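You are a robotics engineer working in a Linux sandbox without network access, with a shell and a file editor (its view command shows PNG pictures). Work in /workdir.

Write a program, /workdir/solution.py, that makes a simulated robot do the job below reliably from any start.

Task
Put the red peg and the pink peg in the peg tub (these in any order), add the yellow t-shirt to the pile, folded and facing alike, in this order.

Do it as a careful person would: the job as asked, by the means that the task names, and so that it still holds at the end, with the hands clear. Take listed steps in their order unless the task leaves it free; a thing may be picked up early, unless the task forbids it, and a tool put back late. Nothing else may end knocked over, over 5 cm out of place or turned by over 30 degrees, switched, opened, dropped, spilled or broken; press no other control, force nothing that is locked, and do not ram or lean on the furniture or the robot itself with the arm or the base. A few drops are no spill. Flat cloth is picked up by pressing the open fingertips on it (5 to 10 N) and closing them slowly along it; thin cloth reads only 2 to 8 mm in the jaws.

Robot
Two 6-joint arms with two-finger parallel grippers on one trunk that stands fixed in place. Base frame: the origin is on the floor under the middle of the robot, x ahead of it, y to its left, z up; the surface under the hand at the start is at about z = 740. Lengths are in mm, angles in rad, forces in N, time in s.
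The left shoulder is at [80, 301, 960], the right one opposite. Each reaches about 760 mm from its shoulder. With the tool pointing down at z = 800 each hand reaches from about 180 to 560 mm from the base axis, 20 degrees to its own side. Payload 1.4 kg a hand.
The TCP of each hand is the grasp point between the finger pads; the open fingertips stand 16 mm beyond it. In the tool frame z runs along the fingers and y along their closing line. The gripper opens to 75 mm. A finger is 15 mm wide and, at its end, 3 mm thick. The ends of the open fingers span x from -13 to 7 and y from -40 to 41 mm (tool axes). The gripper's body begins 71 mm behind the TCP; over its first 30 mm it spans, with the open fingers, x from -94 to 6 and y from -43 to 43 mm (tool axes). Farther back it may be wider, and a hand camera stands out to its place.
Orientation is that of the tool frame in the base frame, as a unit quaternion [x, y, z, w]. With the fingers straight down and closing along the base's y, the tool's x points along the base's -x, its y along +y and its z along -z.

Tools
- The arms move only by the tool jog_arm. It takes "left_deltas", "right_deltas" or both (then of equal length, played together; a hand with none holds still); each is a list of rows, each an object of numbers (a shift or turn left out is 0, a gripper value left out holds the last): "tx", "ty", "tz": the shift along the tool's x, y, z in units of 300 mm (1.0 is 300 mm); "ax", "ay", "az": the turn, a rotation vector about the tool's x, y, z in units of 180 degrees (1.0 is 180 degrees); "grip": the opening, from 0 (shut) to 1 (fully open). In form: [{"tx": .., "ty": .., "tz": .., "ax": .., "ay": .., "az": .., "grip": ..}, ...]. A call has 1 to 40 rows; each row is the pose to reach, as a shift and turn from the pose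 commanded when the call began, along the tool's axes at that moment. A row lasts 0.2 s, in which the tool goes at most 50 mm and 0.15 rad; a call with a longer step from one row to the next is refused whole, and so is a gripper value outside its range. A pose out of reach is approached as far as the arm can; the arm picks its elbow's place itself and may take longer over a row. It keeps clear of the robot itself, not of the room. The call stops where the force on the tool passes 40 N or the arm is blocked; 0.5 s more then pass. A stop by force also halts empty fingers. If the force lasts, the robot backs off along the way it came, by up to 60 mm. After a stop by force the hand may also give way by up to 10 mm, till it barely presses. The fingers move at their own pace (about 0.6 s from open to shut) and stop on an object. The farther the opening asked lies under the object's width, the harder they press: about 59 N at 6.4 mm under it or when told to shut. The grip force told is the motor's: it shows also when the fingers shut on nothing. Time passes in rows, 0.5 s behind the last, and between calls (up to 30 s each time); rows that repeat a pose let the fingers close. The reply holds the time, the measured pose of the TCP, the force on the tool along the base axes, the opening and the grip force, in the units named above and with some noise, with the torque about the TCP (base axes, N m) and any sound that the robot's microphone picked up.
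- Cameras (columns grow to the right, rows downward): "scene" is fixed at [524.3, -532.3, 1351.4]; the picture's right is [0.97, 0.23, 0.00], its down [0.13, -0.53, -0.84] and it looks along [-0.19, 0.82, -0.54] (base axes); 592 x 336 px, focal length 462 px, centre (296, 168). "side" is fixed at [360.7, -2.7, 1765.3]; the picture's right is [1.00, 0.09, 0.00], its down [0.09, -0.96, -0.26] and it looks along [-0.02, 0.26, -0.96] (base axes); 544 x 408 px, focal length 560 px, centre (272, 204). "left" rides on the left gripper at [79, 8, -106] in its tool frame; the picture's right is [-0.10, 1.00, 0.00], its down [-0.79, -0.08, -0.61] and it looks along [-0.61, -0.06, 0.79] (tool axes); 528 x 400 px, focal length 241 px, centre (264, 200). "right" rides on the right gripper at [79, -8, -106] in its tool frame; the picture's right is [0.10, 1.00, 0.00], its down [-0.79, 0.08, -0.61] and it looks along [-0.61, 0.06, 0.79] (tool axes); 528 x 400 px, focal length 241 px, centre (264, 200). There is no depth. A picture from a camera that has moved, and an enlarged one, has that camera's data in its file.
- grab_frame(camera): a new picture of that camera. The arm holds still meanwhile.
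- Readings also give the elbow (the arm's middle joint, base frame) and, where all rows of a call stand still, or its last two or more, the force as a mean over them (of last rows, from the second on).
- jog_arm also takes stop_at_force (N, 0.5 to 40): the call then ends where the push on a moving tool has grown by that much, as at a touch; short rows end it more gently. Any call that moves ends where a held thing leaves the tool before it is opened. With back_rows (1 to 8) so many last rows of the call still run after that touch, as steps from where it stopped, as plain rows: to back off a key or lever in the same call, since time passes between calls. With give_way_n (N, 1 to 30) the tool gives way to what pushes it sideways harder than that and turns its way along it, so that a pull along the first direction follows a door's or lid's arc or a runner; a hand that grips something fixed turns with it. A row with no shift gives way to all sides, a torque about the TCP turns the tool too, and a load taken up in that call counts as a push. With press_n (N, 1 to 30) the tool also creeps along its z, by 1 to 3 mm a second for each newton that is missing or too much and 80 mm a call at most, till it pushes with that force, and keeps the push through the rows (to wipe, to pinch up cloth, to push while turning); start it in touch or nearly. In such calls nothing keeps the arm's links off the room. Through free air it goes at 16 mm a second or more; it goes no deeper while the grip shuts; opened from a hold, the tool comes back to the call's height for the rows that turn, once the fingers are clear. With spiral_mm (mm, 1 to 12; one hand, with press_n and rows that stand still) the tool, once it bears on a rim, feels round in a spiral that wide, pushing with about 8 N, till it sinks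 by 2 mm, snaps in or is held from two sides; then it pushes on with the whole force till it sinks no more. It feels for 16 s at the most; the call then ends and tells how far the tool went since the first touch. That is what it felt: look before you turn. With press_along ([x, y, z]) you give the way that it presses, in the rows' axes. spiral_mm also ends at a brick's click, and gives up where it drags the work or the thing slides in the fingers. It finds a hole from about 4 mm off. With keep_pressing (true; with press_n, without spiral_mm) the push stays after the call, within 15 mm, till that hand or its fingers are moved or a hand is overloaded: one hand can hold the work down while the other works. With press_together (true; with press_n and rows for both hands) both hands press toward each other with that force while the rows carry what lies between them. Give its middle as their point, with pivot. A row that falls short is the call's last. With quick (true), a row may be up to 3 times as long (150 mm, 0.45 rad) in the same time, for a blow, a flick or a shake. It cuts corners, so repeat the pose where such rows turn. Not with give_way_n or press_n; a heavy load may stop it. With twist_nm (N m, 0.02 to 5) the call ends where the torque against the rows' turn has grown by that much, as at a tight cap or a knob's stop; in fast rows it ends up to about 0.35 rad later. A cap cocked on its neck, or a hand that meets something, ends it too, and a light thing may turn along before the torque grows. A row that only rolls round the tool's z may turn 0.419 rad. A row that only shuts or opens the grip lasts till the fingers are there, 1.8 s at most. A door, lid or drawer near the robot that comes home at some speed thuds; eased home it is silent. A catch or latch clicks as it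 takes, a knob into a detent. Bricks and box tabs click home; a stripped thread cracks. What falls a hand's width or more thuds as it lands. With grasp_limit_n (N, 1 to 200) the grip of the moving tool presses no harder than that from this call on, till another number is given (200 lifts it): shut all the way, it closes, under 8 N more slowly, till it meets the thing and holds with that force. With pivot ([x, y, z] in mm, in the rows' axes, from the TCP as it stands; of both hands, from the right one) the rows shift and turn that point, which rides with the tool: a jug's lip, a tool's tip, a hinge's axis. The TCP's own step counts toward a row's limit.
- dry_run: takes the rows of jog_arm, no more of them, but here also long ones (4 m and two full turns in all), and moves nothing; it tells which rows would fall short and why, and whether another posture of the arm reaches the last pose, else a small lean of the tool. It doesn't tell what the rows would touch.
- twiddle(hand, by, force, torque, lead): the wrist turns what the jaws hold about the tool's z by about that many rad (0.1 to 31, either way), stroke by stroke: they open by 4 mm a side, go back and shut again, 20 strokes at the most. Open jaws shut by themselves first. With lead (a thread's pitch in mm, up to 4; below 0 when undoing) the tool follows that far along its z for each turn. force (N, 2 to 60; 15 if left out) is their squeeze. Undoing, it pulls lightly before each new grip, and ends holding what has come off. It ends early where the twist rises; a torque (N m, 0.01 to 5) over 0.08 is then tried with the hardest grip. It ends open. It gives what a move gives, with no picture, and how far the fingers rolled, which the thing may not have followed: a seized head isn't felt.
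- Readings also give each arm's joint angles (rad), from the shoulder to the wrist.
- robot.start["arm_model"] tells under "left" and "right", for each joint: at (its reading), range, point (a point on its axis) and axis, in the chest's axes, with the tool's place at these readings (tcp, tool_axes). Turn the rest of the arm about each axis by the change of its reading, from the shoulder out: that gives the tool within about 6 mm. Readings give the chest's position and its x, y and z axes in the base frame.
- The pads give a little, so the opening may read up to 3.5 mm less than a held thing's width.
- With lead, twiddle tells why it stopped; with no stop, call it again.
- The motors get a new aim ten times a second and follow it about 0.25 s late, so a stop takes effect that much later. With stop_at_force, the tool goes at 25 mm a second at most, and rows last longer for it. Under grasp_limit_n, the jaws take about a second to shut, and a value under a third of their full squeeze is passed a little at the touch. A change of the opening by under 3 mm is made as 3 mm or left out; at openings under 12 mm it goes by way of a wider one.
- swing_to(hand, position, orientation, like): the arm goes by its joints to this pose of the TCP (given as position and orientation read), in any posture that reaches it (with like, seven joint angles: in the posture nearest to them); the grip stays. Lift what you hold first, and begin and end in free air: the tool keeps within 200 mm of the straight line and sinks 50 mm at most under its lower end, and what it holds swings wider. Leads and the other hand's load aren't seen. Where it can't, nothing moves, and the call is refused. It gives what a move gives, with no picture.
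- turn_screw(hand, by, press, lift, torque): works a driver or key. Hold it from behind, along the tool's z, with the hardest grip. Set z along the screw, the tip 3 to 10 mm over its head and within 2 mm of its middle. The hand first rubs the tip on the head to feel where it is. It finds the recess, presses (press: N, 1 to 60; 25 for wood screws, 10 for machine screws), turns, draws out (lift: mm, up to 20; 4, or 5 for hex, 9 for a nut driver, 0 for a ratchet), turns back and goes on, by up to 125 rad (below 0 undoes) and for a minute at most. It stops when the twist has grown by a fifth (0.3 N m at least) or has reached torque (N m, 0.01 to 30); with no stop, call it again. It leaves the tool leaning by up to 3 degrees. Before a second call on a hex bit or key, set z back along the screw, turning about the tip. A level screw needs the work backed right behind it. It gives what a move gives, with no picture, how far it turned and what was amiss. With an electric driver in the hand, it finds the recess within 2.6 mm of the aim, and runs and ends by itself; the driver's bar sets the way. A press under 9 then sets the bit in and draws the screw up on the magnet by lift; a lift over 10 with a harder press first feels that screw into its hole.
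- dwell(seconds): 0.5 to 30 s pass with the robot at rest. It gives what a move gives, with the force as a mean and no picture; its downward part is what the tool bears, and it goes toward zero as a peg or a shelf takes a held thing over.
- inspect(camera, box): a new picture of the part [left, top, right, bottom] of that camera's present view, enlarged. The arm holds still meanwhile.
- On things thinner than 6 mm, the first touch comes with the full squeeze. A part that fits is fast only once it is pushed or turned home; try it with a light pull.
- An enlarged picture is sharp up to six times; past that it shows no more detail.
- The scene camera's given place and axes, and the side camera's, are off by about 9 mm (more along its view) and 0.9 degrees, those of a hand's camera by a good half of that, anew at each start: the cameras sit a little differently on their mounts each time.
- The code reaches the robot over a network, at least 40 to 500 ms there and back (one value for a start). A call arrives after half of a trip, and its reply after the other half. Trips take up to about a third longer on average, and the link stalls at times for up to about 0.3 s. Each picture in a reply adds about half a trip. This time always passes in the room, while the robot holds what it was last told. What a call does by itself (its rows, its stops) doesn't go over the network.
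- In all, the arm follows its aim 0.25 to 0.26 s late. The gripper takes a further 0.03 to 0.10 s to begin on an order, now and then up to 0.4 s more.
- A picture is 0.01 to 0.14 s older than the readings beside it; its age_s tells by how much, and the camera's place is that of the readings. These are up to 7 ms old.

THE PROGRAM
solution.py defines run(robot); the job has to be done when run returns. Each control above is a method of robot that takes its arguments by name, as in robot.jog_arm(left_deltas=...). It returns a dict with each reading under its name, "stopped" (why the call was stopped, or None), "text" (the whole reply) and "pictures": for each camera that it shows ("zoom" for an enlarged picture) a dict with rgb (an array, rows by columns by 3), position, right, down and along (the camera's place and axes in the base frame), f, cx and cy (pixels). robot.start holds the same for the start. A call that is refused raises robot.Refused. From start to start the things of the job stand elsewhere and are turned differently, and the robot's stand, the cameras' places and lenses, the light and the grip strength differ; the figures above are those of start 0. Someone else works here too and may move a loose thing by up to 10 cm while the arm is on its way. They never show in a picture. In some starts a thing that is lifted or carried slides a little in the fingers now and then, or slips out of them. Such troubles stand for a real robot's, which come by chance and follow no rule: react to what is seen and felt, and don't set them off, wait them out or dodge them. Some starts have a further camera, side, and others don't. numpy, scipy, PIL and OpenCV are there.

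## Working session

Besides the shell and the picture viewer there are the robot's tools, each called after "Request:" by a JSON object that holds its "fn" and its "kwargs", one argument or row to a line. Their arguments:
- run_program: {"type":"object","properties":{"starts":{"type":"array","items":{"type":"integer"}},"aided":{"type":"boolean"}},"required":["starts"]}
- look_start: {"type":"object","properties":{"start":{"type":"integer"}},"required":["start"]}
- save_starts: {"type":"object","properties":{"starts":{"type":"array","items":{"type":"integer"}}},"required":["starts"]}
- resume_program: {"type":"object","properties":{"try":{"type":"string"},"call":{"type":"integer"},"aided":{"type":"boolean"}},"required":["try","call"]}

Start 0 reads:
time: 0.0
left_position: [340.3, 323.5, 950.0]
left_orientation: [0.011, 1.0, 0.005, 0.004]
left_force: [0.2, 0.4, -0.6]
left_torque: [0.01, 0.01, -0.02]
left_grip_width: 75.0
left_finger_force: 0.1
left_joint angles: [-0.065, 0.201, 0.0, 1.723, 1.211, 1.581, -0.086]
left_elbow: [132.1, 304.9, 1219.1]
right_position: [272.4, -4.1, 951.4]
right_orientation: [-0.009, 1.0, 0.004, 0.006]
right_force: [-0.8, -0.2, 0.3]
right_torque: [0.01, 0.0, -0.01]
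right_grip_width: 75.0
right_finger_force: 0.0
right_joint angles: [0.86, 0.459, 0.0, 1.37, 1.3, 1.574, 0.843]
right_elbow: [149.1, -195.9, 1197.0]
chest position: [-0.1, 0.0, 960.0]
chest axes: [[1.0, -0.0004, 0.0], [0.0004, 1.0, 0.0], [0.0, 0.0, 1.0]]
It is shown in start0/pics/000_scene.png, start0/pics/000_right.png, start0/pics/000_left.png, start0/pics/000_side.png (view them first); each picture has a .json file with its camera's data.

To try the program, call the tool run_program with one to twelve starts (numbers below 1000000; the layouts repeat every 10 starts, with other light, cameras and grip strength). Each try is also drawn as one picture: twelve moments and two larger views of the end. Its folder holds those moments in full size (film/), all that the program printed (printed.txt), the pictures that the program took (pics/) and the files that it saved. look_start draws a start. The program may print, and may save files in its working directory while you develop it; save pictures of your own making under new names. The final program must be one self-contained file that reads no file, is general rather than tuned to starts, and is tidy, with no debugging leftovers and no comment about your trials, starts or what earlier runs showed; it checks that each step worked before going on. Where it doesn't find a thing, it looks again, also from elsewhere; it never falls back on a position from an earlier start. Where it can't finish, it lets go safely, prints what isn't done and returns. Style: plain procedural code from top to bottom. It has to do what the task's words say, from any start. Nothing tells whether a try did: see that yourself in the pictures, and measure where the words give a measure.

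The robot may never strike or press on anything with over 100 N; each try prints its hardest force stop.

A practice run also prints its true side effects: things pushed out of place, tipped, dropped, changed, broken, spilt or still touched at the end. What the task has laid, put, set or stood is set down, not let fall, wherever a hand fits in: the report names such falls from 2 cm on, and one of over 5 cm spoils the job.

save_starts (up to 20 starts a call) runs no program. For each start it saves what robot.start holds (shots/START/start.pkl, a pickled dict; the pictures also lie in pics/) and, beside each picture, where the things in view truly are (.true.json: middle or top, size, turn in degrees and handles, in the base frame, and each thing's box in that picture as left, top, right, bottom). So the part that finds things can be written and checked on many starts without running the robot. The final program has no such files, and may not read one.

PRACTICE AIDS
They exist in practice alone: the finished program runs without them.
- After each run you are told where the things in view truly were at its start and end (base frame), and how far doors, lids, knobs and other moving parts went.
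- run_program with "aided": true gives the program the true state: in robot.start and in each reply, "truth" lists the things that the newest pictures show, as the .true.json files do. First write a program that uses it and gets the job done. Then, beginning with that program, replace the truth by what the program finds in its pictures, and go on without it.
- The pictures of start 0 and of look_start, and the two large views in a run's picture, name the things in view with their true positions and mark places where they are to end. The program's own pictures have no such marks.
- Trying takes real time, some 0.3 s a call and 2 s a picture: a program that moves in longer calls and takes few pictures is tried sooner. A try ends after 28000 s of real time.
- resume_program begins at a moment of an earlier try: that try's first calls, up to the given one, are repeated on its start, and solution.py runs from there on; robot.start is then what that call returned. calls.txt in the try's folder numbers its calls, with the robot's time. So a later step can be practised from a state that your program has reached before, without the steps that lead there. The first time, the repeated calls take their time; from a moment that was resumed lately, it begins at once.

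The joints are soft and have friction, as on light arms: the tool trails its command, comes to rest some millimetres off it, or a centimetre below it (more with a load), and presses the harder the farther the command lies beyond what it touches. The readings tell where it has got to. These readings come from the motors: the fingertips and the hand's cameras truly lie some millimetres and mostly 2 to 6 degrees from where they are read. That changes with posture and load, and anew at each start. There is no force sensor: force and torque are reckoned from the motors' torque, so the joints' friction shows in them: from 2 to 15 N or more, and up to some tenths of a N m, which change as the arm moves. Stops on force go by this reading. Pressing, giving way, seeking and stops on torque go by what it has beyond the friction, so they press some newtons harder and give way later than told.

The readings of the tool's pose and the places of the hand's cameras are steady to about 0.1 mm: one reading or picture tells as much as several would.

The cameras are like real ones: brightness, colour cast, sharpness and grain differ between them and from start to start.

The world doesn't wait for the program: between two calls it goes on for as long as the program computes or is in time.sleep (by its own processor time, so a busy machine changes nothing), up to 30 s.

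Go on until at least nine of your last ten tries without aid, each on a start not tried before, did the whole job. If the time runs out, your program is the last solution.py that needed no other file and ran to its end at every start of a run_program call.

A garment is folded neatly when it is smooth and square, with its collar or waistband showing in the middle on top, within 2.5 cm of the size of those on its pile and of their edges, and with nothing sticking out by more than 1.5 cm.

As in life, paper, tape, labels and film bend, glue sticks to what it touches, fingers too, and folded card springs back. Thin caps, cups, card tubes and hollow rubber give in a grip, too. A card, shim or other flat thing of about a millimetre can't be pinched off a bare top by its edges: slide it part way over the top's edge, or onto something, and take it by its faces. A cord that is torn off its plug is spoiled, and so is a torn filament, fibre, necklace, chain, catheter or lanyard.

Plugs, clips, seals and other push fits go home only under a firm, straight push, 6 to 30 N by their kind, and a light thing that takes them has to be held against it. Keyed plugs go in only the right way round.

```bash
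cd /workdir; ls -laR . | head -50; cat start0/pics/*.json; nproc; free -g; python3 -V
```

```text
.:
total 16
drwxr-xr-x  4 agent agent 4096 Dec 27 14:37 .
drwxr-xr-x 22 root  root  4096 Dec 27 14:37 ..
drwxr-xr-x  2 agent agent 4096 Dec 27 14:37 pics
drwxr-xr-x  3 agent agent 4096 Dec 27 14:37 start0

./pics:
total 8
drwxr-xr-x 2 agent agent 4096 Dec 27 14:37 .
drwxr-xr-x 4 agent agent 4096 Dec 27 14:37 ..

./start0:
total 12
drwxr-xr-x 3 agent agent 4096 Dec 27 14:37 .
drwxr-xr-x 4 agent agent 4096 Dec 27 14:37 ..
drwxr-xr-x 2 agent agent 4096 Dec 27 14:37 pics

./start0/pics:
total 1160
drwxr-xr-x 2 agent agent   4096 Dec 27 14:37 .
drwxr-xr-x 3 agent agent   4096 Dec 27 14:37 ..
-rw-r--r-- 1 agent agent    197 Jan  1  1970 000_left.json
-rw-r--r-- 1 agent agent 267720 Jan  1  1970 000_left.png
-rw-r--r-- 1 agent agent    195 Jan  1  1970 000_right.json
-rw-r--r-- 1 agent agent 302253 Jan  1  1970 000_right.png
-rw-r--r-- 1 agent agent    196 Jan  1  1970 000_scene.json
-rw-r--r-- 1 agent agent 267309 Jan  1  1970 000_scene.png
-rw-r--r-- 1 agent agent    191 Jan  1  1970 000_side.json
-rw-r--r-- 1 agent agent 317337 Jan  1  1970 000_side.png
{"position": [259.9, 331.9, 1055.9], "right": [0.1184, 0.9929, 0.0116], "down": [0.7821, -0.1005, 0.6151], "along": [0.6119, -0.0637, -0.7884], "f": 241.4, "cx": 264.0, "cy": 200.0, "age_s": 0.039}{"position": [191.2, -12.3, 1056.7], "right": [-0.115, 0.9933, 0.0063], "down": [0.7791, 0.0863, 0.6209], "along": [0.6162, 0.0764, -0.7838], "f": 241.4, "cx": 264.0, "cy": 200.0, "age_s": 0.015}{"position": [524.3, -532.3, 1351.4], "right": [0.9731, 0.2305, 0.0], "down": [0.1255, -0.5298, -0.8388], "along": [-0.1933, 0.8162, -0.5445], "f": 461.6, "cx": 296.0, "cy": 168.0, "age_s": 0.095}{"position": [360.7, -2.7, 1765.3], "right": [0.9959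, 0.09, 0.0], "down": [0.0868, -0.9609, -0.263], "along": [-0.0237, 0.2619, -0.9648], "f": 560.5, "cx": 272.0, "cy": 204.0, "age_s": 0.116}2
               total        used        free      shared  buff/cache   available
Mem:               3           0           3           0           0           3
Swap:              0           0           0
Python 3.13.15
```

View /workdir/start0/pics/000_scene.png

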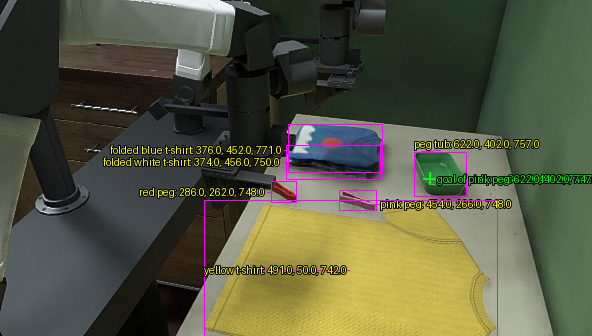

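View /workdir/start0/pics/000_side.png

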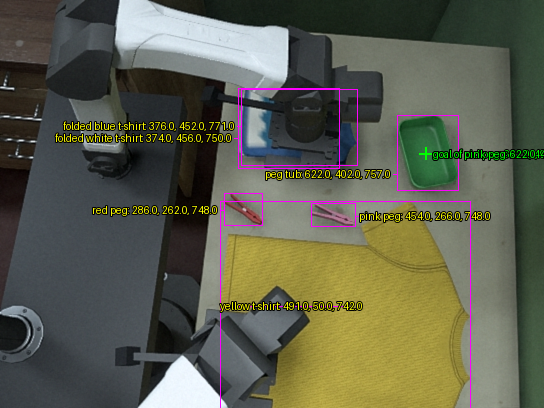

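View /workdir/start0/pics/000_left.png

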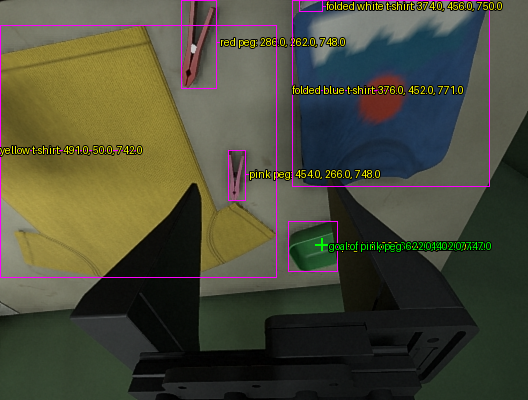

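View /workdir/start0/pics/000_right.png

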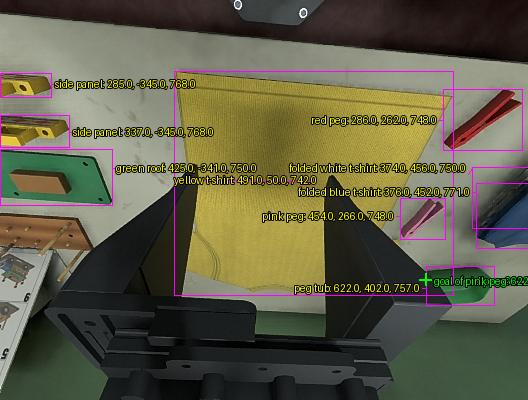

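Request:
{"fn": "save_starts", "kwargs": {
  "starts": [0,1,2,3,4,5,6,7,8,9,10,11,12,13,14,15,16,17,18,19]
}}

```text
shots/0: start.pkl, pics/000_scene.true.json, pics/000_right.true.json, pics/000_left.true.json, pics/000_side.true.json
shots/1: start.pkl, pics/000_scene.true.json, pics/000_right.true.json, pics/000_left.true.json, pics/000_side.true.json
shots/2: start.pkl, pics/000_scene.true.json, pics/000_right.true.json, pics/000_left.true.json, pics/000_side.true.json
shots/3: start.pkl, pics/000_scene.true.json, pics/000_right.true.json, pics/000_left.true.json, pics/000_side.true.json
shots/4: start.pkl, pics/000_scene.true.json, pics/000_right.true.json, pics/000_left.true.json, pics/000_side.true.json
shots/5: start.pkl, pics/000_scene.true.json, pics/000_right.true.json, pics/000_left.true.json, pics/000_side.true.json
shots/6: start.pkl, pics/000_scene.true.json, pics/000_right.true.json, pics/000_left.true.json, pics/000_side.true.json
shots/7: start.pkl, pics/000_scene.true.json, pics/000_right.true.json, pics/000_left.true.json, pics/000_side.true.json
shots/8: start.pkl, pics/000_scene.true.json, pics/000_right.true.json, pics/000_left.true.json, pics/000_side.true.json
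shots/9: start.pkl, pics/000_scene.true.json, pics/000_right.true.json, pics/000_left.true.json, pics/000_side.true.json
shots/10: start.pkl, pics/000_scene.true.json, pics/000_right.true.json, pics/000_left.true.json, pics/000_side.true.json
shots/11: start.pkl, pics/000_scene.true.json, pics/000_right.true.json, pics/000_left.true.json, pics/000_side.true.json
shots/12: start.pkl, pics/000_scene.true.json, pics/000_right.true.json, pics/000_left.true.json, pics/000_side.true.json
shots/13: start.pkl, pics/000_scene.true.json, pics/000_right.true.json, pics/000_left.true.json, pics/000_side.true.json
shots/14: start.pkl, pics/000_scene.true.json, pics/000_right.true.json, pics/000_left.true.json, pics/000_side.true.json
shots/15: start.pkl, pics/000_scene.true.json, pics/000_right.true.json, pics/000_left.true.json, pics/000_side.true.json
shots/16: start.pkl, pics/000_scene.true.json, pics/000_right.true.json, pics/000_left.true.json, pics/000_side.true.json
shots/17: start.pkl, pics/000_scene.true.json, pics/000_right.true.json, pics/000_left.true.json, pics/000_side.true.json
shots/18: start.pkl, pics/000_scene.true.json, pics/000_right.true.json, pics/000_left.true.json, pics/000_side.true.json
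shots/19: start.pkl, pics/000_scene.true.json, pics/000_right.true.json, pics/000_left.true.json, pics/000_side.true.json
```

```bash
cd /workdir; ls shots/0 shots/0/pics; cat shots/0/pics/000_right.true.json; echo; python3 -c "
import pickle
s=pickle.load(open('shots/0/start.pkl','rb'))
for k,v in s.items():
    if k=='pictures':
        for c,p in v.items(): print(c,{a:(b if a!='rgb' else b.shape) for a,b in p.items()})
    else: print(k,':',v)
"; pip list 2>/dev/null
```

```text
shots/0:
pics
start.pkl

shots/0/pics:
000_left.json
000_left.png
000_left.true.json
000_right.json
000_right.png
000_right.true.json
000_scene.json
000_scene.png
000_scene.true.json
000_side.json
000_side.png
000_side.true.json
{"time_s": 0.0, "things": [{"name": "red peg", "centre": [286.0, 262.0, 748.0], "size": [80.0, 22.0, 16.0], "yaw": -32.0, "tilt": 0, "foot_top_z": [740.0, 756.0], "box": [443, 89, 522, 150]}, {"name": "peg tub", "centre": [622.0, 402.0, 757.0], "size": [140.0, 90.0, 35.0], "yaw": -75.0, "tilt": 0, "foot_top_z": [740.0, 775.0], "box": [426, 266, 494, 305]}, {"name": "pink peg", "centre": [454.0, 266.0, 748.0], "size": [80.0, 22.0, 16.0], "yaw": -16.0, "tilt": 0, "foot_top_z": [740.0, 756.0], "box": [400, 198, 445, 239]}, {"name": "yellow t-shirt", "centre": [491.0, 50.0, 742.0], "corners": [[259.0, -117.0, 742.0], [606.0, -203.0, 743.0], [606.0, 302.0, 743.0], [260.0, 216.0, 742.0]], "top_z": 748.0, "own_corners": [[259.0, -117.0, 742.0], [260.0, 216.0, 742.0], [606.0, 302.0, 743.0], [606.0, -203.0, 743.0]], "lies_open": 1.0, "neck": [694.0, 50.0, 742.0], "box": [174, 71, 453, 295]}, {"name": "folded blue t-shirt", "centre": [376.0, 452.0, 771.0], "size": [189.0, 229.0, 21.0], "yaw": -88.0, "tilt": 0, "foot_top_z": [761.0, 782.0], "box": [476, 183, 528, 248]}, {"name":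 "folded white t-shirt", "centre": [374.0, 456.0, 750.0], "size": [189.0, 229.0, 21.0], "yaw": -91.0, "tilt": 0, "foot_top_z": [738.0, 762.0], "box": [472, 167, 528, 228]}, {"name": "side panel", "centre": [285.0, -345.0, 768.0], "size": [150.0, 14.0, 57.0], "yaw": -90.0, "tilt": 0, "foot_top_z": [740.0, 797.0], "box": [0, 73, 51, 97]}, {"name": "side panel", "centre": [337.0, -345.0, 768.0], "size": [150.0, 14.0, 57.0], "yaw": -90.0, "tilt": 0, "foot_top_z": [740.0, 797.0], "box": [0, 115, 69, 147]}, {"name": "green roof", "centre": [425.0, -341.0, 750.0], "size": [184.0, 86.0, 21.0], "yaw": -90.0, "tilt": 0, "foot_top_z": [740.0, 761.0], "box": [0, 149, 112, 205]}]}
stopped : None
text : time: 0.0
left_position: [340.3, 323.5, 950.0]
left_orientation: [0.011, 1.0, 0.005, 0.004]
left_force: [0.2, 0.4, -0.6]
left_torque: [0.01, 0.01, -0.02]
left_grip_width: 75.0
left_finger_force: 0.1
left_joint angles: [-0.065, 0.201, 0.0, 1.723, 1.211, 1.581, -0.086]
left_elbow: [132.1, 304.9, 1219.1]
right_position: [272.4, -4.1, 951.4]
right_orientation: [-0.009, 1.0, 0.004, 0.006]
right_force: [-0.8, -0.2, 0.3]
right_torque: [0.01, 0.0, -0.01]
right_grip_width: 75.0
right_finger_force: 0.0
right_joint angles: [0.86, 0.459, 0.0, 1.37, 1.3, 1.574, 0.843]
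right_elbow: [149.1, -195.9, 1197.0]
chest position: [-0.1, 0.0, 960.0]
chest axes: [[1.0, -0.0004, 0.0], [0.0004, 1.0, 0.0], [0.0, 0.0, 1.0]]
time : 0.0
left_position : [340.3, 323.5, 950.0]
left_orientation : [0.011, 1.0, 0.005, 0.004]
left_force : [0.2, 0.4, -0.6]
left_torque : [0.01, 0.01, -0.02]
left_grip_width : 75.0
left_finger_force : 0.1
left_joint angles : [-0.065, 0.201, 0.0, 1.723, 1.211, 1.581, -0.086]
left_elbow : [132.1, 304.9, 1219.1]
right_position : [272.4, -4.1, 951.4]
right_orientation : [-0.009, 1.0, 0.004, 0.006]
right_force : [-0.8, -0.2, 0.3]
right_torque : [0.01, 0.0, -0.01]
right_grip_width : 75.0
right_finger_force : 0.0
right_joint angles : [0.86, 0.459, 0.0, 1.37, 1.3, 1.574, 0.843]
right_elbow : [149.1, -195.9, 1197.0]
chest position : [-0.1, 0.0, 960.0]
chest axes : [[1.0, -0.0004, 0.0], [0.0004, 1.0, 0.0], [0.0, 0.0, 1.0]]
scene {'position': array([ 524.3, -532.3, 1351.4]), 'right': array([0.9731, 0.2305, 0.    ]), 'down': array([ 0.1255, -0.5298, -0.8388]), 'along': array([-0.1933,  0.8162, -0.5445]), 'f': 461.6, 'cx': 296.0, 'cy': 168.0, 'age_s': 0.095, 'rgb': (336, 592, 3)}
right {'position': array([ 191.2,  -12.3, 1056.7]), 'right': array([-0.115 ,  0.9933,  0.0063]), 'down': array([0.7791, 0.0863, 0.6209]), 'along': array([ 0.6162,  0.0764, -0.7838]), 'f': 241.4, 'cx': 264.0, 'cy': 200.0, 'age_s': 0.015, 'rgb': (400, 528, 3)}
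left {'position': array([ 259.9,  331.9, 1055.9]), 'right': array([0.1184, 0.9929, 0.0116]), 'down': array([ 0.7821, -0.1005,  0.6151]), 'along': array([ 0.6119, -0.0637, -0.7884]), 'f': 241.4, 'cx': 264.0, 'cy': 200.0, 'age_s': 0.039, 'rgb': (400, 528, 3)}
side {'position': array([ 360.7,   -2.7, 1765.3]), 'right': array([0.9959, 0.09  , 0.    ]), 'down': array([ 0.0868, -0.9609, -0.263 ]), 'along': array([-0.0237,  0.2619, -0.9648]), 'f': 560.5, 'cx': 272.0, 'cy': 204.0, 'age_s': 0.116, 'rgb': (408, 544, 3)}
arm_model : {'left': {'at': [-0.06458, 0.20001, 0.0, 1.72299, 1.21143, 1.58127, -0.0857], 'range': [[-2.58309, 3.01942], [-1.53589, 2.05949], [0.0, 0.0], [0.03491, 3.05433], [-1.53589, 1.53589], [0.03491, 3.10669], [-2.05949, 2.05949]], 'point': [[60.0, 300.0, -40.9], [80.0, 301.3, 0.0], [80.0, 301.3, 0.0], [132.3, 304.6, 258.7], [382.4, 320.8, 230.6], [422.4, 323.4, 156.8], [383.2, 321.3, 121.3]], 'axis': [[0.0, 0.0, -1.0], [-0.0645, 0.9979, 0.0], [0.0, 0.0, 0.0], [-0.0645, 0.9979, 0.0], [-0.0645, 0.9979, 0.0], [0.9979, 0.0645, 0.0072], [-0.0065, -0.011, 0.9999]], 'slides': [False, False, False, False, False, False, False], 'tcp': [340.0, 323.6, -10.0], 'tool_axes': [[-0.9998, 0.0211, -0.0063], [0.021, 0.9997, 0.0111], [0.0065, 0.011, -0.9999]]}, 'right': {'at': [0.8601, 0.45832, 0.0, 1.37061, 1.29957, 1.57481, 0.84247], 'range': [[-2.58309, 3.01942], [-1.53589, 2.05949], [0.0, 0.0], [0.03491, 3.05433], [-1.53589, 1.53589], [0.03491, 3.10669], [-2.05949, 2.05949]], 'point': [[60.0, -300.0, -40.9], [73.0, -284.8, 0.0], [73.0, -284.8, 0.0], [149.2, -196.3, 236.8], [313.8, -5.2, 232.2], [340.2, 25.5, 158.7], [314.8, -4.2, 122.9]], 'axis': [[0.0, 0.0, 1.0], [-0.7579, 0.6524, 0.0], [0.0, 0.0, 0.0], [-0.7579, 0.6524, 0.0], [-0.7579, 0.6524, 0.0], [-0.6523, -0.7578, -0.0131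], [0.0116, 0.0073, -0.9999]], 'slides': [False, False, False, False, False, False, False], 'tcp': [272.4, -4.0, -8.6], 'tool_axes': [[-0.9998, -0.0176, -0.0117], [-0.0176, 0.9998, 0.0071], [0.0116, 0.0073, -0.9999]]}}
```

```bash
cd /workdir; cat > summ.py <<'E'
import json,glob,sys,pickle
for i in range(20):
    th={}
    for f in glob.glob(f'shots/{i}/pics/*.true.json'):
        d=json.load(open(f))
        for t in (d if isinstance(d,list) else d['things']):
            th[t['name']]=t
    s=pickle.load(open(f'shots/{i}/start.pkl','rb'))
    print('==',i,s['left_position'],s['right_position'],list(s['pictures']))
    if i<10:
      for n,t in th.items():
        print('  ',{k:v for k,v in t.items() if k!='box'})
E
python3 summ.py
```

```text
== 0 [340.3, 323.5, 950.0] [272.4, -4.1, 951.4] ['scene', 'right', 'left', 'side']
   {'name': 'red peg', 'centre': [286.0, 262.0, 748.0], 'size': [80.0, 22.0, 16.0], 'yaw': -32.0, 'tilt': 0, 'foot_top_z': [740.0, 756.0]}
   {'name': 'peg tub', 'centre': [622.0, 402.0, 757.0], 'size': [140.0, 90.0, 35.0], 'yaw': -75.0, 'tilt': 0, 'foot_top_z': [740.0, 775.0]}
   {'name': 'pink peg', 'centre': [454.0, 266.0, 748.0], 'size': [80.0, 22.0, 16.0], 'yaw': -16.0, 'tilt': 0, 'foot_top_z': [740.0, 756.0]}
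   {'name': 'yellow t-shirt', 'centre': [491.0, 50.0, 742.0], 'corners': [[259.0, -117.0, 742.0], [606.0, -203.0, 743.0], [606.0, 302.0, 743.0], [260.0, 216.0, 742.0]], 'top_z': 748.0, 'own_corners': [[259.0, -117.0, 742.0], [260.0, 216.0, 742.0], [606.0, 302.0, 743.0], [606.0, -203.0, 743.0]], 'lies_open': 1.0, 'neck': [694.0, 50.0, 742.0]}
   {'name': 'folded blue t-shirt', 'centre': [376.0, 452.0, 771.0], 'size': [189.0, 229.0, 21.0], 'yaw': -88.0, 'tilt': 0, 'foot_top_z': [761.0, 782.0]}
   {'name': 'folded white t-shirt', 'centre': [374.0, 456.0, 750.0], 'size': [189.0, 229.0, 21.0], 'yaw': -91.0, 'tilt': 0, 'foot_top_z': [738.0, 762.0]}
   {'name': 'side panel', 'centre': [337.0, -345.0, 768.0], 'size': [150.0, 14.0, 57.0], 'yaw': -90.0, 'tilt': 0, 'foot_top_z': [740.0, 797.0]}
   {'name': 'green roof', 'centre': [425.0, -341.0, 750.0], 'size': [184.0, 86.0, 21.0], 'yaw': -90.0, 'tilt': 0, 'foot_top_z': [740.0, 761.0]}
== 1 [263.9, 329.1, 1020.9] [269.5, 41.9, 951.5] ['scene', 'right', 'left', 'side']
   {'name': 'red peg', 'centre': [249.0, 363.0, 748.0], 'size': [80.0, 22.0, 16.0], 'yaw': 19.0, 'tilt': 0, 'foot_top_z': [740.0, 756.0]}
   {'name': 'peg tub', 'centre': [612.0, 552.0, 757.0], 'size': [140.0, 90.0, 35.0], 'yaw': 76.0, 'tilt': 0, 'foot_top_z': [740.0, 775.0]}
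   {'name': 'pink peg', 'centre': [387.0, 326.0, 748.0], 'size': [80.0, 22.0, 16.0], 'yaw': 36.0, 'tilt': 0, 'foot_top_z': [740.0, 756.0]}
   {'name': 'yellow t-shirt', 'centre': [441.0, 100.0, 742.0], 'corners': [[209.0, -67.0, 742.0], [556.0, -153.0, 743.0], [556.0, 352.0, 743.0], [210.0, 266.0, 742.0]], 'top_z': 748.0, 'own_corners': [[209.0, -67.0, 742.0], [210.0, 266.0, 742.0], [556.0, 352.0, 743.0], [556.0, -153.0, 743.0]], 'lies_open': 1.0, 'neck': [644.0, 100.0, 742.0]}
   {'name': 'folded blue t-shirt', 'centre': [378.0, 548.0, 771.0], 'size': [189.0, 229.0, 21.0], 'yaw': -101.0, 'tilt': 0, 'foot_top_z': [761.0, 782.0]}
   {'name': 'folded white t-shirt', 'centre': [376.0, 548.0, 750.0], 'size': [189.0, 229.0, 21.0], 'yaw': -104.0, 'tilt': 0, 'foot_top_z': [738.0, 762.0]}
   {'name': 'side panel', 'centre': [235.0, -295.0, 768.0], 'size': [150.0, 14.0, 57.0], 'yaw': -90.0, 'tilt': 0, 'foot_top_z': [740.0, 797.0]}
   {'name': 'green roof', 'centre': [375.0, -291.0, 750.0], 'size': [184.0, 86.0, 21.0], 'yaw': -90.0, 'tilt': 0, 'foot_top_z': [740.0, 761.0]}
== 2 [270.1, 330.8, 1031.9] [270.1, 9.9, 952.9] ['scene', 'right', 'left', 'side']
   {'name': 'red peg', 'centre': [305.0, 283.0, 748.0], 'size': [80.0, 22.0, 16.0], 'yaw': 0.0, 'tilt': 0, 'foot_top_z': [740.0, 756.0]}
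   {'name': 'peg tub', 'centre': [717.0, 515.0, 757.0], 'size': [140.0, 90.0, 35.0], 'yaw': -89.0, 'tilt': 0, 'foot_top_z': [740.0, 775.0]}
   {'name': 'pink peg', 'centre': [313.0, 244.0, 748.0], 'size': [80.0, 22.0, 16.0], 'yaw': -3.0, 'tilt': 0, 'foot_top_z': [740.0, 756.0]}
   {'name': 'yellow t-shirt', 'centre': [491.0, 50.0, 742.0], 'corners': [[259.0, -117.0, 742.0], [606.0, -203.0, 743.0], [606.0, 302.0, 743.0], [260.0, 216.0, 742.0]], 'top_z': 748.0, 'own_corners': [[259.0, -117.0, 742.0], [260.0, 216.0, 742.0], [606.0, 302.0, 743.0], [606.0, -203.0, 743.0]], 'lies_open': 1.0, 'neck': [694.0, 50.0, 742.0]}
   {'name': 'folded blue t-shirt', 'centre': [401.0, 462.0, 771.0], 'size': [189.0, 229.0, 21.0], 'yaw': -86.0, 'tilt': 0, 'foot_top_z': [761.0, 782.0]}
   {'name': 'folded white t-shirt', 'centre': [402.0, 468.0, 750.0], 'size': [189.0, 229.0, 21.0], 'yaw': -89.0, 'tilt': 0, 'foot_top_z': [738.0, 762.0]}
   {'name': 'side panel', 'centre': [337.0, -345.0, 768.0], 'size': [150.0, 14.0, 57.0], 'yaw': -90.0, 'tilt': 0, 'foot_top_z': [740.0, 797.0]}
   {'name': 'green roof', 'centre': [425.0, -341.0, 750.0], 'size': [184.0, 86.0, 21.0], 'yaw': -90.0, 'tilt': 0, 'foot_top_z': [740.0, 761.0]}
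== 3 [266.9, 351.7, 1006.7] [265.9, 52.6, 952.9] ['scene', 'right', 'left', 'side']
   {'name': 'red peg', 'centre': [311.0, 307.0, 748.0], 'size': [80.0, 22.0, 16.0], 'yaw': 2.0, 'tilt': 0, 'foot_top_z': [740.0, 756.0]}
   {'name': 'peg tub', 'centre': [645.0, 447.0, 757.0], 'size': [140.0, 90.0, 35.0], 'yaw': 120.0, 'tilt': 0, 'foot_top_z': [740.0, 775.0]}
   {'name': 'pink peg', 'centre': [416.0, 334.0, 748.0], 'size': [80.0, 22.0, 16.0], 'yaw': -7.0, 'tilt': 0, 'foot_top_z': [740.0, 756.0]}
   {'name': 'yellow t-shirt', 'centre': [491.0, 100.0, 742.0], 'corners': [[259.0, -67.0, 742.0], [606.0, -153.0, 743.0], [606.0, 352.0, 743.0], [260.0, 266.0, 742.0]], 'top_z': 748.0, 'own_corners': [[259.0, -67.0, 742.0], [260.0, 266.0, 742.0], [606.0, 352.0, 743.0], [606.0, -153.0, 743.0]], 'lies_open': 1.0, 'neck': [694.0, 100.0, 742.0]}
   {'name': 'folded blue t-shirt', 'centre': [384.0, 492.0, 771.0], 'size': [189.0, 229.0, 21.0], 'yaw': -82.0, 'tilt': 0, 'foot_top_z': [761.0, 782.0]}
   {'name': 'folded white t-shirt', 'centre': [384.0, 500.0, 750.0], 'size': [189.0, 229.0, 21.0], 'yaw': -84.0, 'tilt': 0, 'foot_top_z': [738.0, 762.0]}
   {'name': 'side panel', 'centre': [337.0, -295.0, 768.0], 'size': [150.0, 14.0, 57.0], 'yaw': -90.0, 'tilt': 0, 'foot_top_z': [740.0, 797.0]}
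   {'name': 'green roof', 'centre': [425.0, -291.0, 750.0], 'size': [184.0, 86.0, 21.0], 'yaw': -90.0, 'tilt': 0, 'foot_top_z': [740.0, 761.0]}
== 4 [330.1, 432.8, 950.9] [268.2, 2.3, 951.6] ['scene', 'right', 'left', 'side']
   {'name': 'red peg', 'centre': [295.0, 330.0, 748.0], 'size': [80.0, 22.0, 16.0], 'yaw': 8.0, 'tilt': 0, 'foot_top_z': [740.0, 756.0]}
   {'name': 'peg tub', 'centre': [663.0, 443.0, 757.0], 'size': [140.0, 90.0, 35.0], 'yaw': 142.0, 'tilt': 0, 'foot_top_z': [740.0, 775.0]}
   {'name': 'pink peg', 'centre': [411.0, 286.0, 748.0], 'size': [80.0, 22.0, 16.0], 'yaw': -7.0, 'tilt': 0, 'foot_top_z': [740.0, 756.0]}
   {'name': 'yellow t-shirt', 'centre': [491.0, 100.0, 742.0], 'corners': [[259.0, -67.0, 742.0], [606.0, -153.0, 743.0], [606.0, 352.0, 743.0], [260.0, 266.0, 742.0]], 'top_z': 748.0, 'own_corners': [[259.0, -67.0, 742.0], [260.0, 266.0, 742.0], [606.0, 352.0, 743.0], [606.0, -153.0, 743.0]], 'lies_open': 1.0, 'neck': [694.0, 100.0, 742.0]}
   {'name': 'folded blue t-shirt', 'centre': [403.0, 480.0, 771.0], 'size': [189.0, 229.0, 21.0], 'yaw': -81.0, 'tilt': 0, 'foot_top_z': [761.0, 782.0]}
   {'name': 'folded white t-shirt', 'centre': [403.0, 489.0, 750.0], 'size': [189.0, 229.0, 21.0], 'yaw': -84.0, 'tilt': 0, 'foot_top_z': [738.0, 762.0]}
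   {'name': 'side panel', 'centre': [337.0, -295.0, 768.0], 'size': [150.0, 14.0, 57.0], 'yaw': -90.0, 'tilt': 0, 'foot_top_z': [740.0, 797.0]}
   {'name': 'green roof', 'centre': [425.0, -291.0, 750.0], 'size': [184.0, 86.0, 21.0], 'yaw': -90.0, 'tilt': 0, 'foot_top_z': [740.0, 761.0]}
== 5 [280.5, 368.5, 1022.7] [268.7, 15.5, 952.2] ['scene', 'right', 'left', 'side']
   {'name': 'red peg', 'centre': [303.0, 308.0, 748.0], 'size': [80.0, 22.0, 16.0], 'yaw': 7.0, 'tilt': 0, 'foot_top_z': [740.0, 756.0]}
   {'name': 'peg tub', 'centre': [664.0, 557.0, 757.0], 'size': [140.0, 90.0, 35.0], 'yaw': -90.0, 'tilt': 0, 'foot_top_z': [740.0, 775.0]}
   {'name': 'pink peg', 'centre': [409.0, 339.0, 748.0], 'size': [80.0, 22.0, 16.0], 'yaw': 17.0, 'tilt': 0, 'foot_top_z': [740.0, 756.0]}
   {'name': 'yellow t-shirt', 'centre': [491.0, 100.0, 742.0], 'corners': [[259.0, -67.0, 742.0], [606.0, -153.0, 743.0], [606.0, 352.0, 743.0], [260.0, 266.0, 742.0]], 'top_z': 748.0, 'own_corners': [[259.0, -67.0, 742.0], [260.0, 266.0, 742.0], [606.0, 352.0, 743.0], [606.0, -153.0, 743.0]], 'lies_open': 1.0, 'neck': [694.0, 100.0, 742.0]}
   {'name': 'folded blue t-shirt', 'centre': [373.0, 487.0, 771.0], 'size': [189.0, 229.0, 21.0], 'yaw': -89.0, 'tilt': 0, 'foot_top_z': [761.0, 782.0]}
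   {'name': 'folded white t-shirt', 'centre': [371.0, 490.0, 750.0], 'size': [189.0, 229.0, 21.0], 'yaw': -91.0, 'tilt': 0, 'foot_top_z': [738.0, 762.0]}
   {'name': 'side panel', 'centre': [337.0, -295.0, 768.0], 'size': [150.0, 14.0, 57.0], 'yaw': -90.0, 'tilt': 0, 'foot_top_z': [740.0, 797.0]}
   {'name': 'green roof', 'centre': [425.0, -291.0, 750.0], 'size': [184.0, 86.0, 21.0], 'yaw': -90.0, 'tilt': 0, 'foot_top_z': [740.0, 761.0]}
== 6 [300.0, 358.8, 950.3] [267.9, 46.8, 952.4] ['scene', 'right', 'left', 'side']
   {'name': 'red peg', 'centre': [276.0, 341.0, 748.0], 'size': [80.0, 22.0, 16.0], 'yaw': -11.0, 'tilt': 0, 'foot_top_z': [740.0, 756.0]}
   {'name': 'peg tub', 'centre': [609.0, 493.0, 757.0], 'size': [140.0, 90.0, 35.0], 'yaw': -164.0, 'tilt': 0, 'foot_top_z': [740.0, 775.0]}
   {'name': 'pink peg', 'centre': [374.0, 341.0, 748.0], 'size': [80.0, 22.0, 16.0], 'yaw': 0.0, 'tilt': 0, 'foot_top_z': [740.0, 756.0]}
   {'name': 'yellow t-shirt', 'centre': [441.0, 150.0, 742.0], 'corners': [[210.0, -17.0, 742.0], [556.0, -102.0, 743.0], [556.0, 402.0, 743.0], [210.0, 316.0, 742.0]], 'top_z': 748.0, 'own_corners': [[210.0, -17.0, 742.0], [210.0, 316.0, 742.0], [556.0, 402.0, 743.0], [556.0, -102.0, 743.0]], 'lies_open': 1.0, 'neck': [644.0, 150.0, 742.0]}
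   {'name': 'folded blue t-shirt', 'centre': [351.0, 541.0, 771.0], 'size': [189.0, 229.0, 21.0], 'yaw': -90.0, 'tilt': 0, 'foot_top_z': [761.0, 782.0]}
   {'name': 'folded white t-shirt', 'centre': [349.0, 543.0, 750.0], 'size': [189.0, 229.0, 21.0], 'yaw': -93.0, 'tilt': 0, 'foot_top_z': [738.0, 762.0]}
   {'name': 'side panel', 'centre': [235.0, -245.0, 768.0], 'size': [150.0, 14.0, 57.0], 'yaw': -90.0, 'tilt': 0, 'foot_top_z': [740.0, 797.0]}
   {'name': 'green roof', 'centre': [375.0, -241.0, 750.0], 'size': [184.0, 86.0, 21.0], 'yaw': -90.0, 'tilt': 0, 'foot_top_z': [740.0, 761.0]}
== 7 [157.2, 542.2, 1003.1] [270.2, 13.2, 952.6] ['scene', 'right', 'left', 'side']
   {'name': 'red peg', 'centre': [326.0, 288.0, 748.0], 'size': [80.0, 22.0, 16.0], 'yaw': -3.0, 'tilt': 0, 'foot_top_z': [740.0, 756.0]}
   {'name': 'peg tub', 'centre': [620.0, 589.0, 757.0], 'size': [140.0, 90.0, 35.0], 'yaw': 71.0, 'tilt': 0, 'foot_top_z': [740.0, 775.0]}
   {'name': 'pink peg', 'centre': [446.0, 307.0, 748.0], 'size': [80.0, 22.0, 16.0], 'yaw': 21.0, 'tilt': 0, 'foot_top_z': [740.0, 756.0]}
   {'name': 'yellow t-shirt', 'centre': [491.0, 100.0, 742.0], 'corners': [[259.0, -67.0, 742.0], [606.0, -153.0, 743.0], [606.0, 352.0, 743.0], [260.0, 266.0, 742.0]], 'top_z': 748.0, 'own_corners': [[259.0, -67.0, 742.0], [260.0, 266.0, 742.0], [606.0, 352.0, 743.0], [606.0, -153.0, 743.0]], 'lies_open': 1.0, 'neck': [694.0, 100.0, 742.0]}
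   {'name': 'folded blue t-shirt', 'centre': [386.0, 492.0, 771.0], 'size': [189.0, 229.0, 21.0], 'yaw': -81.0, 'tilt': 0, 'foot_top_z': [761.0, 782.0]}
   {'name': 'folded white t-shirt', 'centre': [385.0, 501.0, 750.0], 'size': [189.0, 229.0, 21.0], 'yaw': -83.0, 'tilt': 0, 'foot_top_z': [738.0, 762.0]}
   {'name': 'side panel', 'centre': [337.0, -295.0, 768.0], 'size': [150.0, 14.0, 57.0], 'yaw': -90.0, 'tilt': 0, 'foot_top_z': [740.0, 797.0]}
   {'name': 'green roof', 'centre': [425.0, -291.0, 750.0], 'size': [184.0, 86.0, 21.0], 'yaw': -90.0, 'tilt': 0, 'foot_top_z': [740.0, 761.0]}
== 8 [287.7, 308.5, 1016.9] [263.9, 51.8, 952.9] ['scene', 'right', 'left', 'side']
   {'name': 'red peg', 'centre': [283.0, 376.0, 748.0], 'size': [80.0, 22.0, 16.0], 'yaw': -16.0, 'tilt': 0, 'foot_top_z': [740.0, 756.0]}
   {'name': 'peg tub', 'centre': [704.0, 443.0, 757.0], 'size': [140.0, 90.0, 35.0], 'yaw': -6.0, 'tilt': 0, 'foot_top_z': [740.0, 775.0]}
   {'name': 'pink peg', 'centre': [418.0, 365.0, 748.0], 'size': [80.0, 22.0, 16.0], 'yaw': 5.0, 'tilt': 0, 'foot_top_z': [740.0, 756.0]}
   {'name': 'yellow t-shirt', 'centre': [491.0, 150.0, 742.0], 'corners': [[260.0, -17.0, 742.0], [606.0, -103.0, 743.0], [606.0, 402.0, 743.0], [260.0, 316.0, 742.0]], 'top_z': 748.0, 'own_corners': [[260.0, -17.0, 742.0], [260.0, 316.0, 742.0], [606.0, 402.0, 743.0], [606.0, -103.0, 743.0]], 'lies_open': 1.0, 'neck': [694.0, 150.0, 742.0]}
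   {'name': 'side panel', 'centre': [337.0, -245.0, 768.0], 'size': [150.0, 14.0, 57.0], 'yaw': -90.0, 'tilt': 0, 'foot_top_z': [740.0, 797.0]}
   {'name': 'folded blue t-shirt', 'centre': [397.0, 542.0, 771.0], 'size': [189.0, 229.0, 21.0], 'yaw': -76.0, 'tilt': 0, 'foot_top_z': [761.0, 782.0]}
   {'name': 'folded white t-shirt', 'centre': [396.0, 551.0, 750.0], 'size': [189.0, 229.0, 21.0], 'yaw': -78.0, 'tilt': 0, 'foot_top_z': [738.0, 762.0]}
   {'name': 'green roof', 'centre': [425.0, -241.0, 750.0], 'size': [184.0, 86.0, 21.0], 'yaw': -90.0, 'tilt': 0, 'foot_top_z': [740.0, 761.0]}
== 9 [288.4, 332.7, 949.4] [271.4, 27.3, 951.7] ['scene', 'right', 'left', 'side']
   {'name': 'red peg', 'centre': [277.0, 243.0, 748.0], 'size': [80.0, 22.0, 16.0], 'yaw': -9.0, 'tilt': 0, 'foot_top_z': [740.0, 756.0]}
   {'name': 'peg tub', 'centre': [656.0, 547.0, 757.0], 'size': [140.0, 90.0, 35.0], 'yaw': 112.0, 'tilt': 0, 'foot_top_z': [740.0, 775.0]}
   {'name': 'pink peg', 'centre': [338.0, 290.0, 748.0], 'size': [80.0, 22.0, 16.0], 'yaw': 0.0, 'tilt': 0, 'foot_top_z': [740.0, 756.0]}
   {'name': 'yellow t-shirt', 'centre': [491.0, 50.0, 742.0], 'corners': [[259.0, -117.0, 742.0], [606.0, -203.0, 743.0], [606.0, 302.0, 743.0], [260.0, 216.0, 742.0]], 'top_z': 748.0, 'own_corners': [[259.0, -117.0, 742.0], [260.0, 216.0, 742.0], [606.0, 302.0, 743.0], [606.0, -203.0, 743.0]], 'lies_open': 1.0, 'neck': [694.0, 50.0, 742.0]}
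   {'name': 'folded blue t-shirt', 'centre': [391.0, 433.0, 771.0], 'size': [189.0, 229.0, 21.0], 'yaw': -82.0, 'tilt': 0, 'foot_top_z': [761.0, 782.0]}
   {'name': 'folded white t-shirt', 'centre': [391.0, 441.0, 750.0], 'size': [189.0, 229.0, 21.0], 'yaw': -85.0, 'tilt': 0, 'foot_top_z': [738.0, 762.0]}
   {'name': 'side panel', 'centre': [337.0, -345.0, 768.0], 'size': [150.0, 14.0, 57.0], 'yaw': -90.0, 'tilt': 0, 'foot_top_z': [740.0, 797.0]}
   {'name': 'green roof', 'centre': [425.0, -341.0, 750.0], 'size': [184.0, 86.0, 21.0], 'yaw': -90.0, 'tilt': 0, 'foot_top_z': [740.0, 761.0]}
== 10 [257.4, 301.7, 979.8] [269.3, 2.0, 952.6] ['scene', 'right', 'left', 'side']
== 11 [273.3, 408.9, 980.8] [266.9, 40.2, 952.5] ['scene', 'right', 'left', 'side']
== 12 [249.9, 308.1, 949.8] [272.3, -4.1, 952.1] ['scene', 'right', 'left', 'side']
== 13 [301.6, 418.7, 998.6] [267.1, 44.1, 953.0] ['scene', 'right', 'left', 'side']
== 14 [288.3, 357.3, 1011.5] [267.1, 15.2, 973.7] ['scene', 'right', 'left', 'side']
== 15 [317.9, 345.4, 991.9] [267.6, 46.7, 952.5] ['scene', 'right', 'left', 'side']
== 16 [272.9, 342.0, 1019.3] [268.7, 37.2, 953.3] ['scene', 'right', 'left', 'side']
== 17 [276.6, 416.6, 949.9] [270.9, 18.7, 952.7] ['scene', 'right', 'left', 'side']
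== 18 [262.4, 377.3, 949.1] [268.8, 10.9, 952.5] ['scene', 'right', 'left', 'side']
== 19 [275.0, 406.6, 949.2] [269.4, 10.6, 952.9] ['scene', 'right', 'left', 'side']
```

```bash
cd /workdir; mkdir -p v; cat > mont.py <<'E'
import pickle,sys,numpy as np,cv2
def mont(ims,cols,path):
    h=max(i.shape[0] for i in ims); w=max(i.shape[1] for i in ims)
    rows=(len(ims)+cols-1)//cols
    M=np.zeros((rows*h,cols*w,3),np.uint8)
    for k,i in enumerate(ims):
        M[(k//cols)*h:(k//cols)*h+i.shape[0],(k%cols)*w:(k%cols)*w+i.shape[1]]=i
    cv2.imwrite(path,M[:,:,::-1])
if __name__=='__main__':
  for cam in ['scene','side','left','right']:
    ims=[pickle.load(open(f'shots/{i}/start.pkl','rb'))['pictures'][cam]['rgb'] for i in range(12)]
    mont(ims,3,f'v/m_{cam}.png')
E
python3 mont.py
```

```text
(no output)
```

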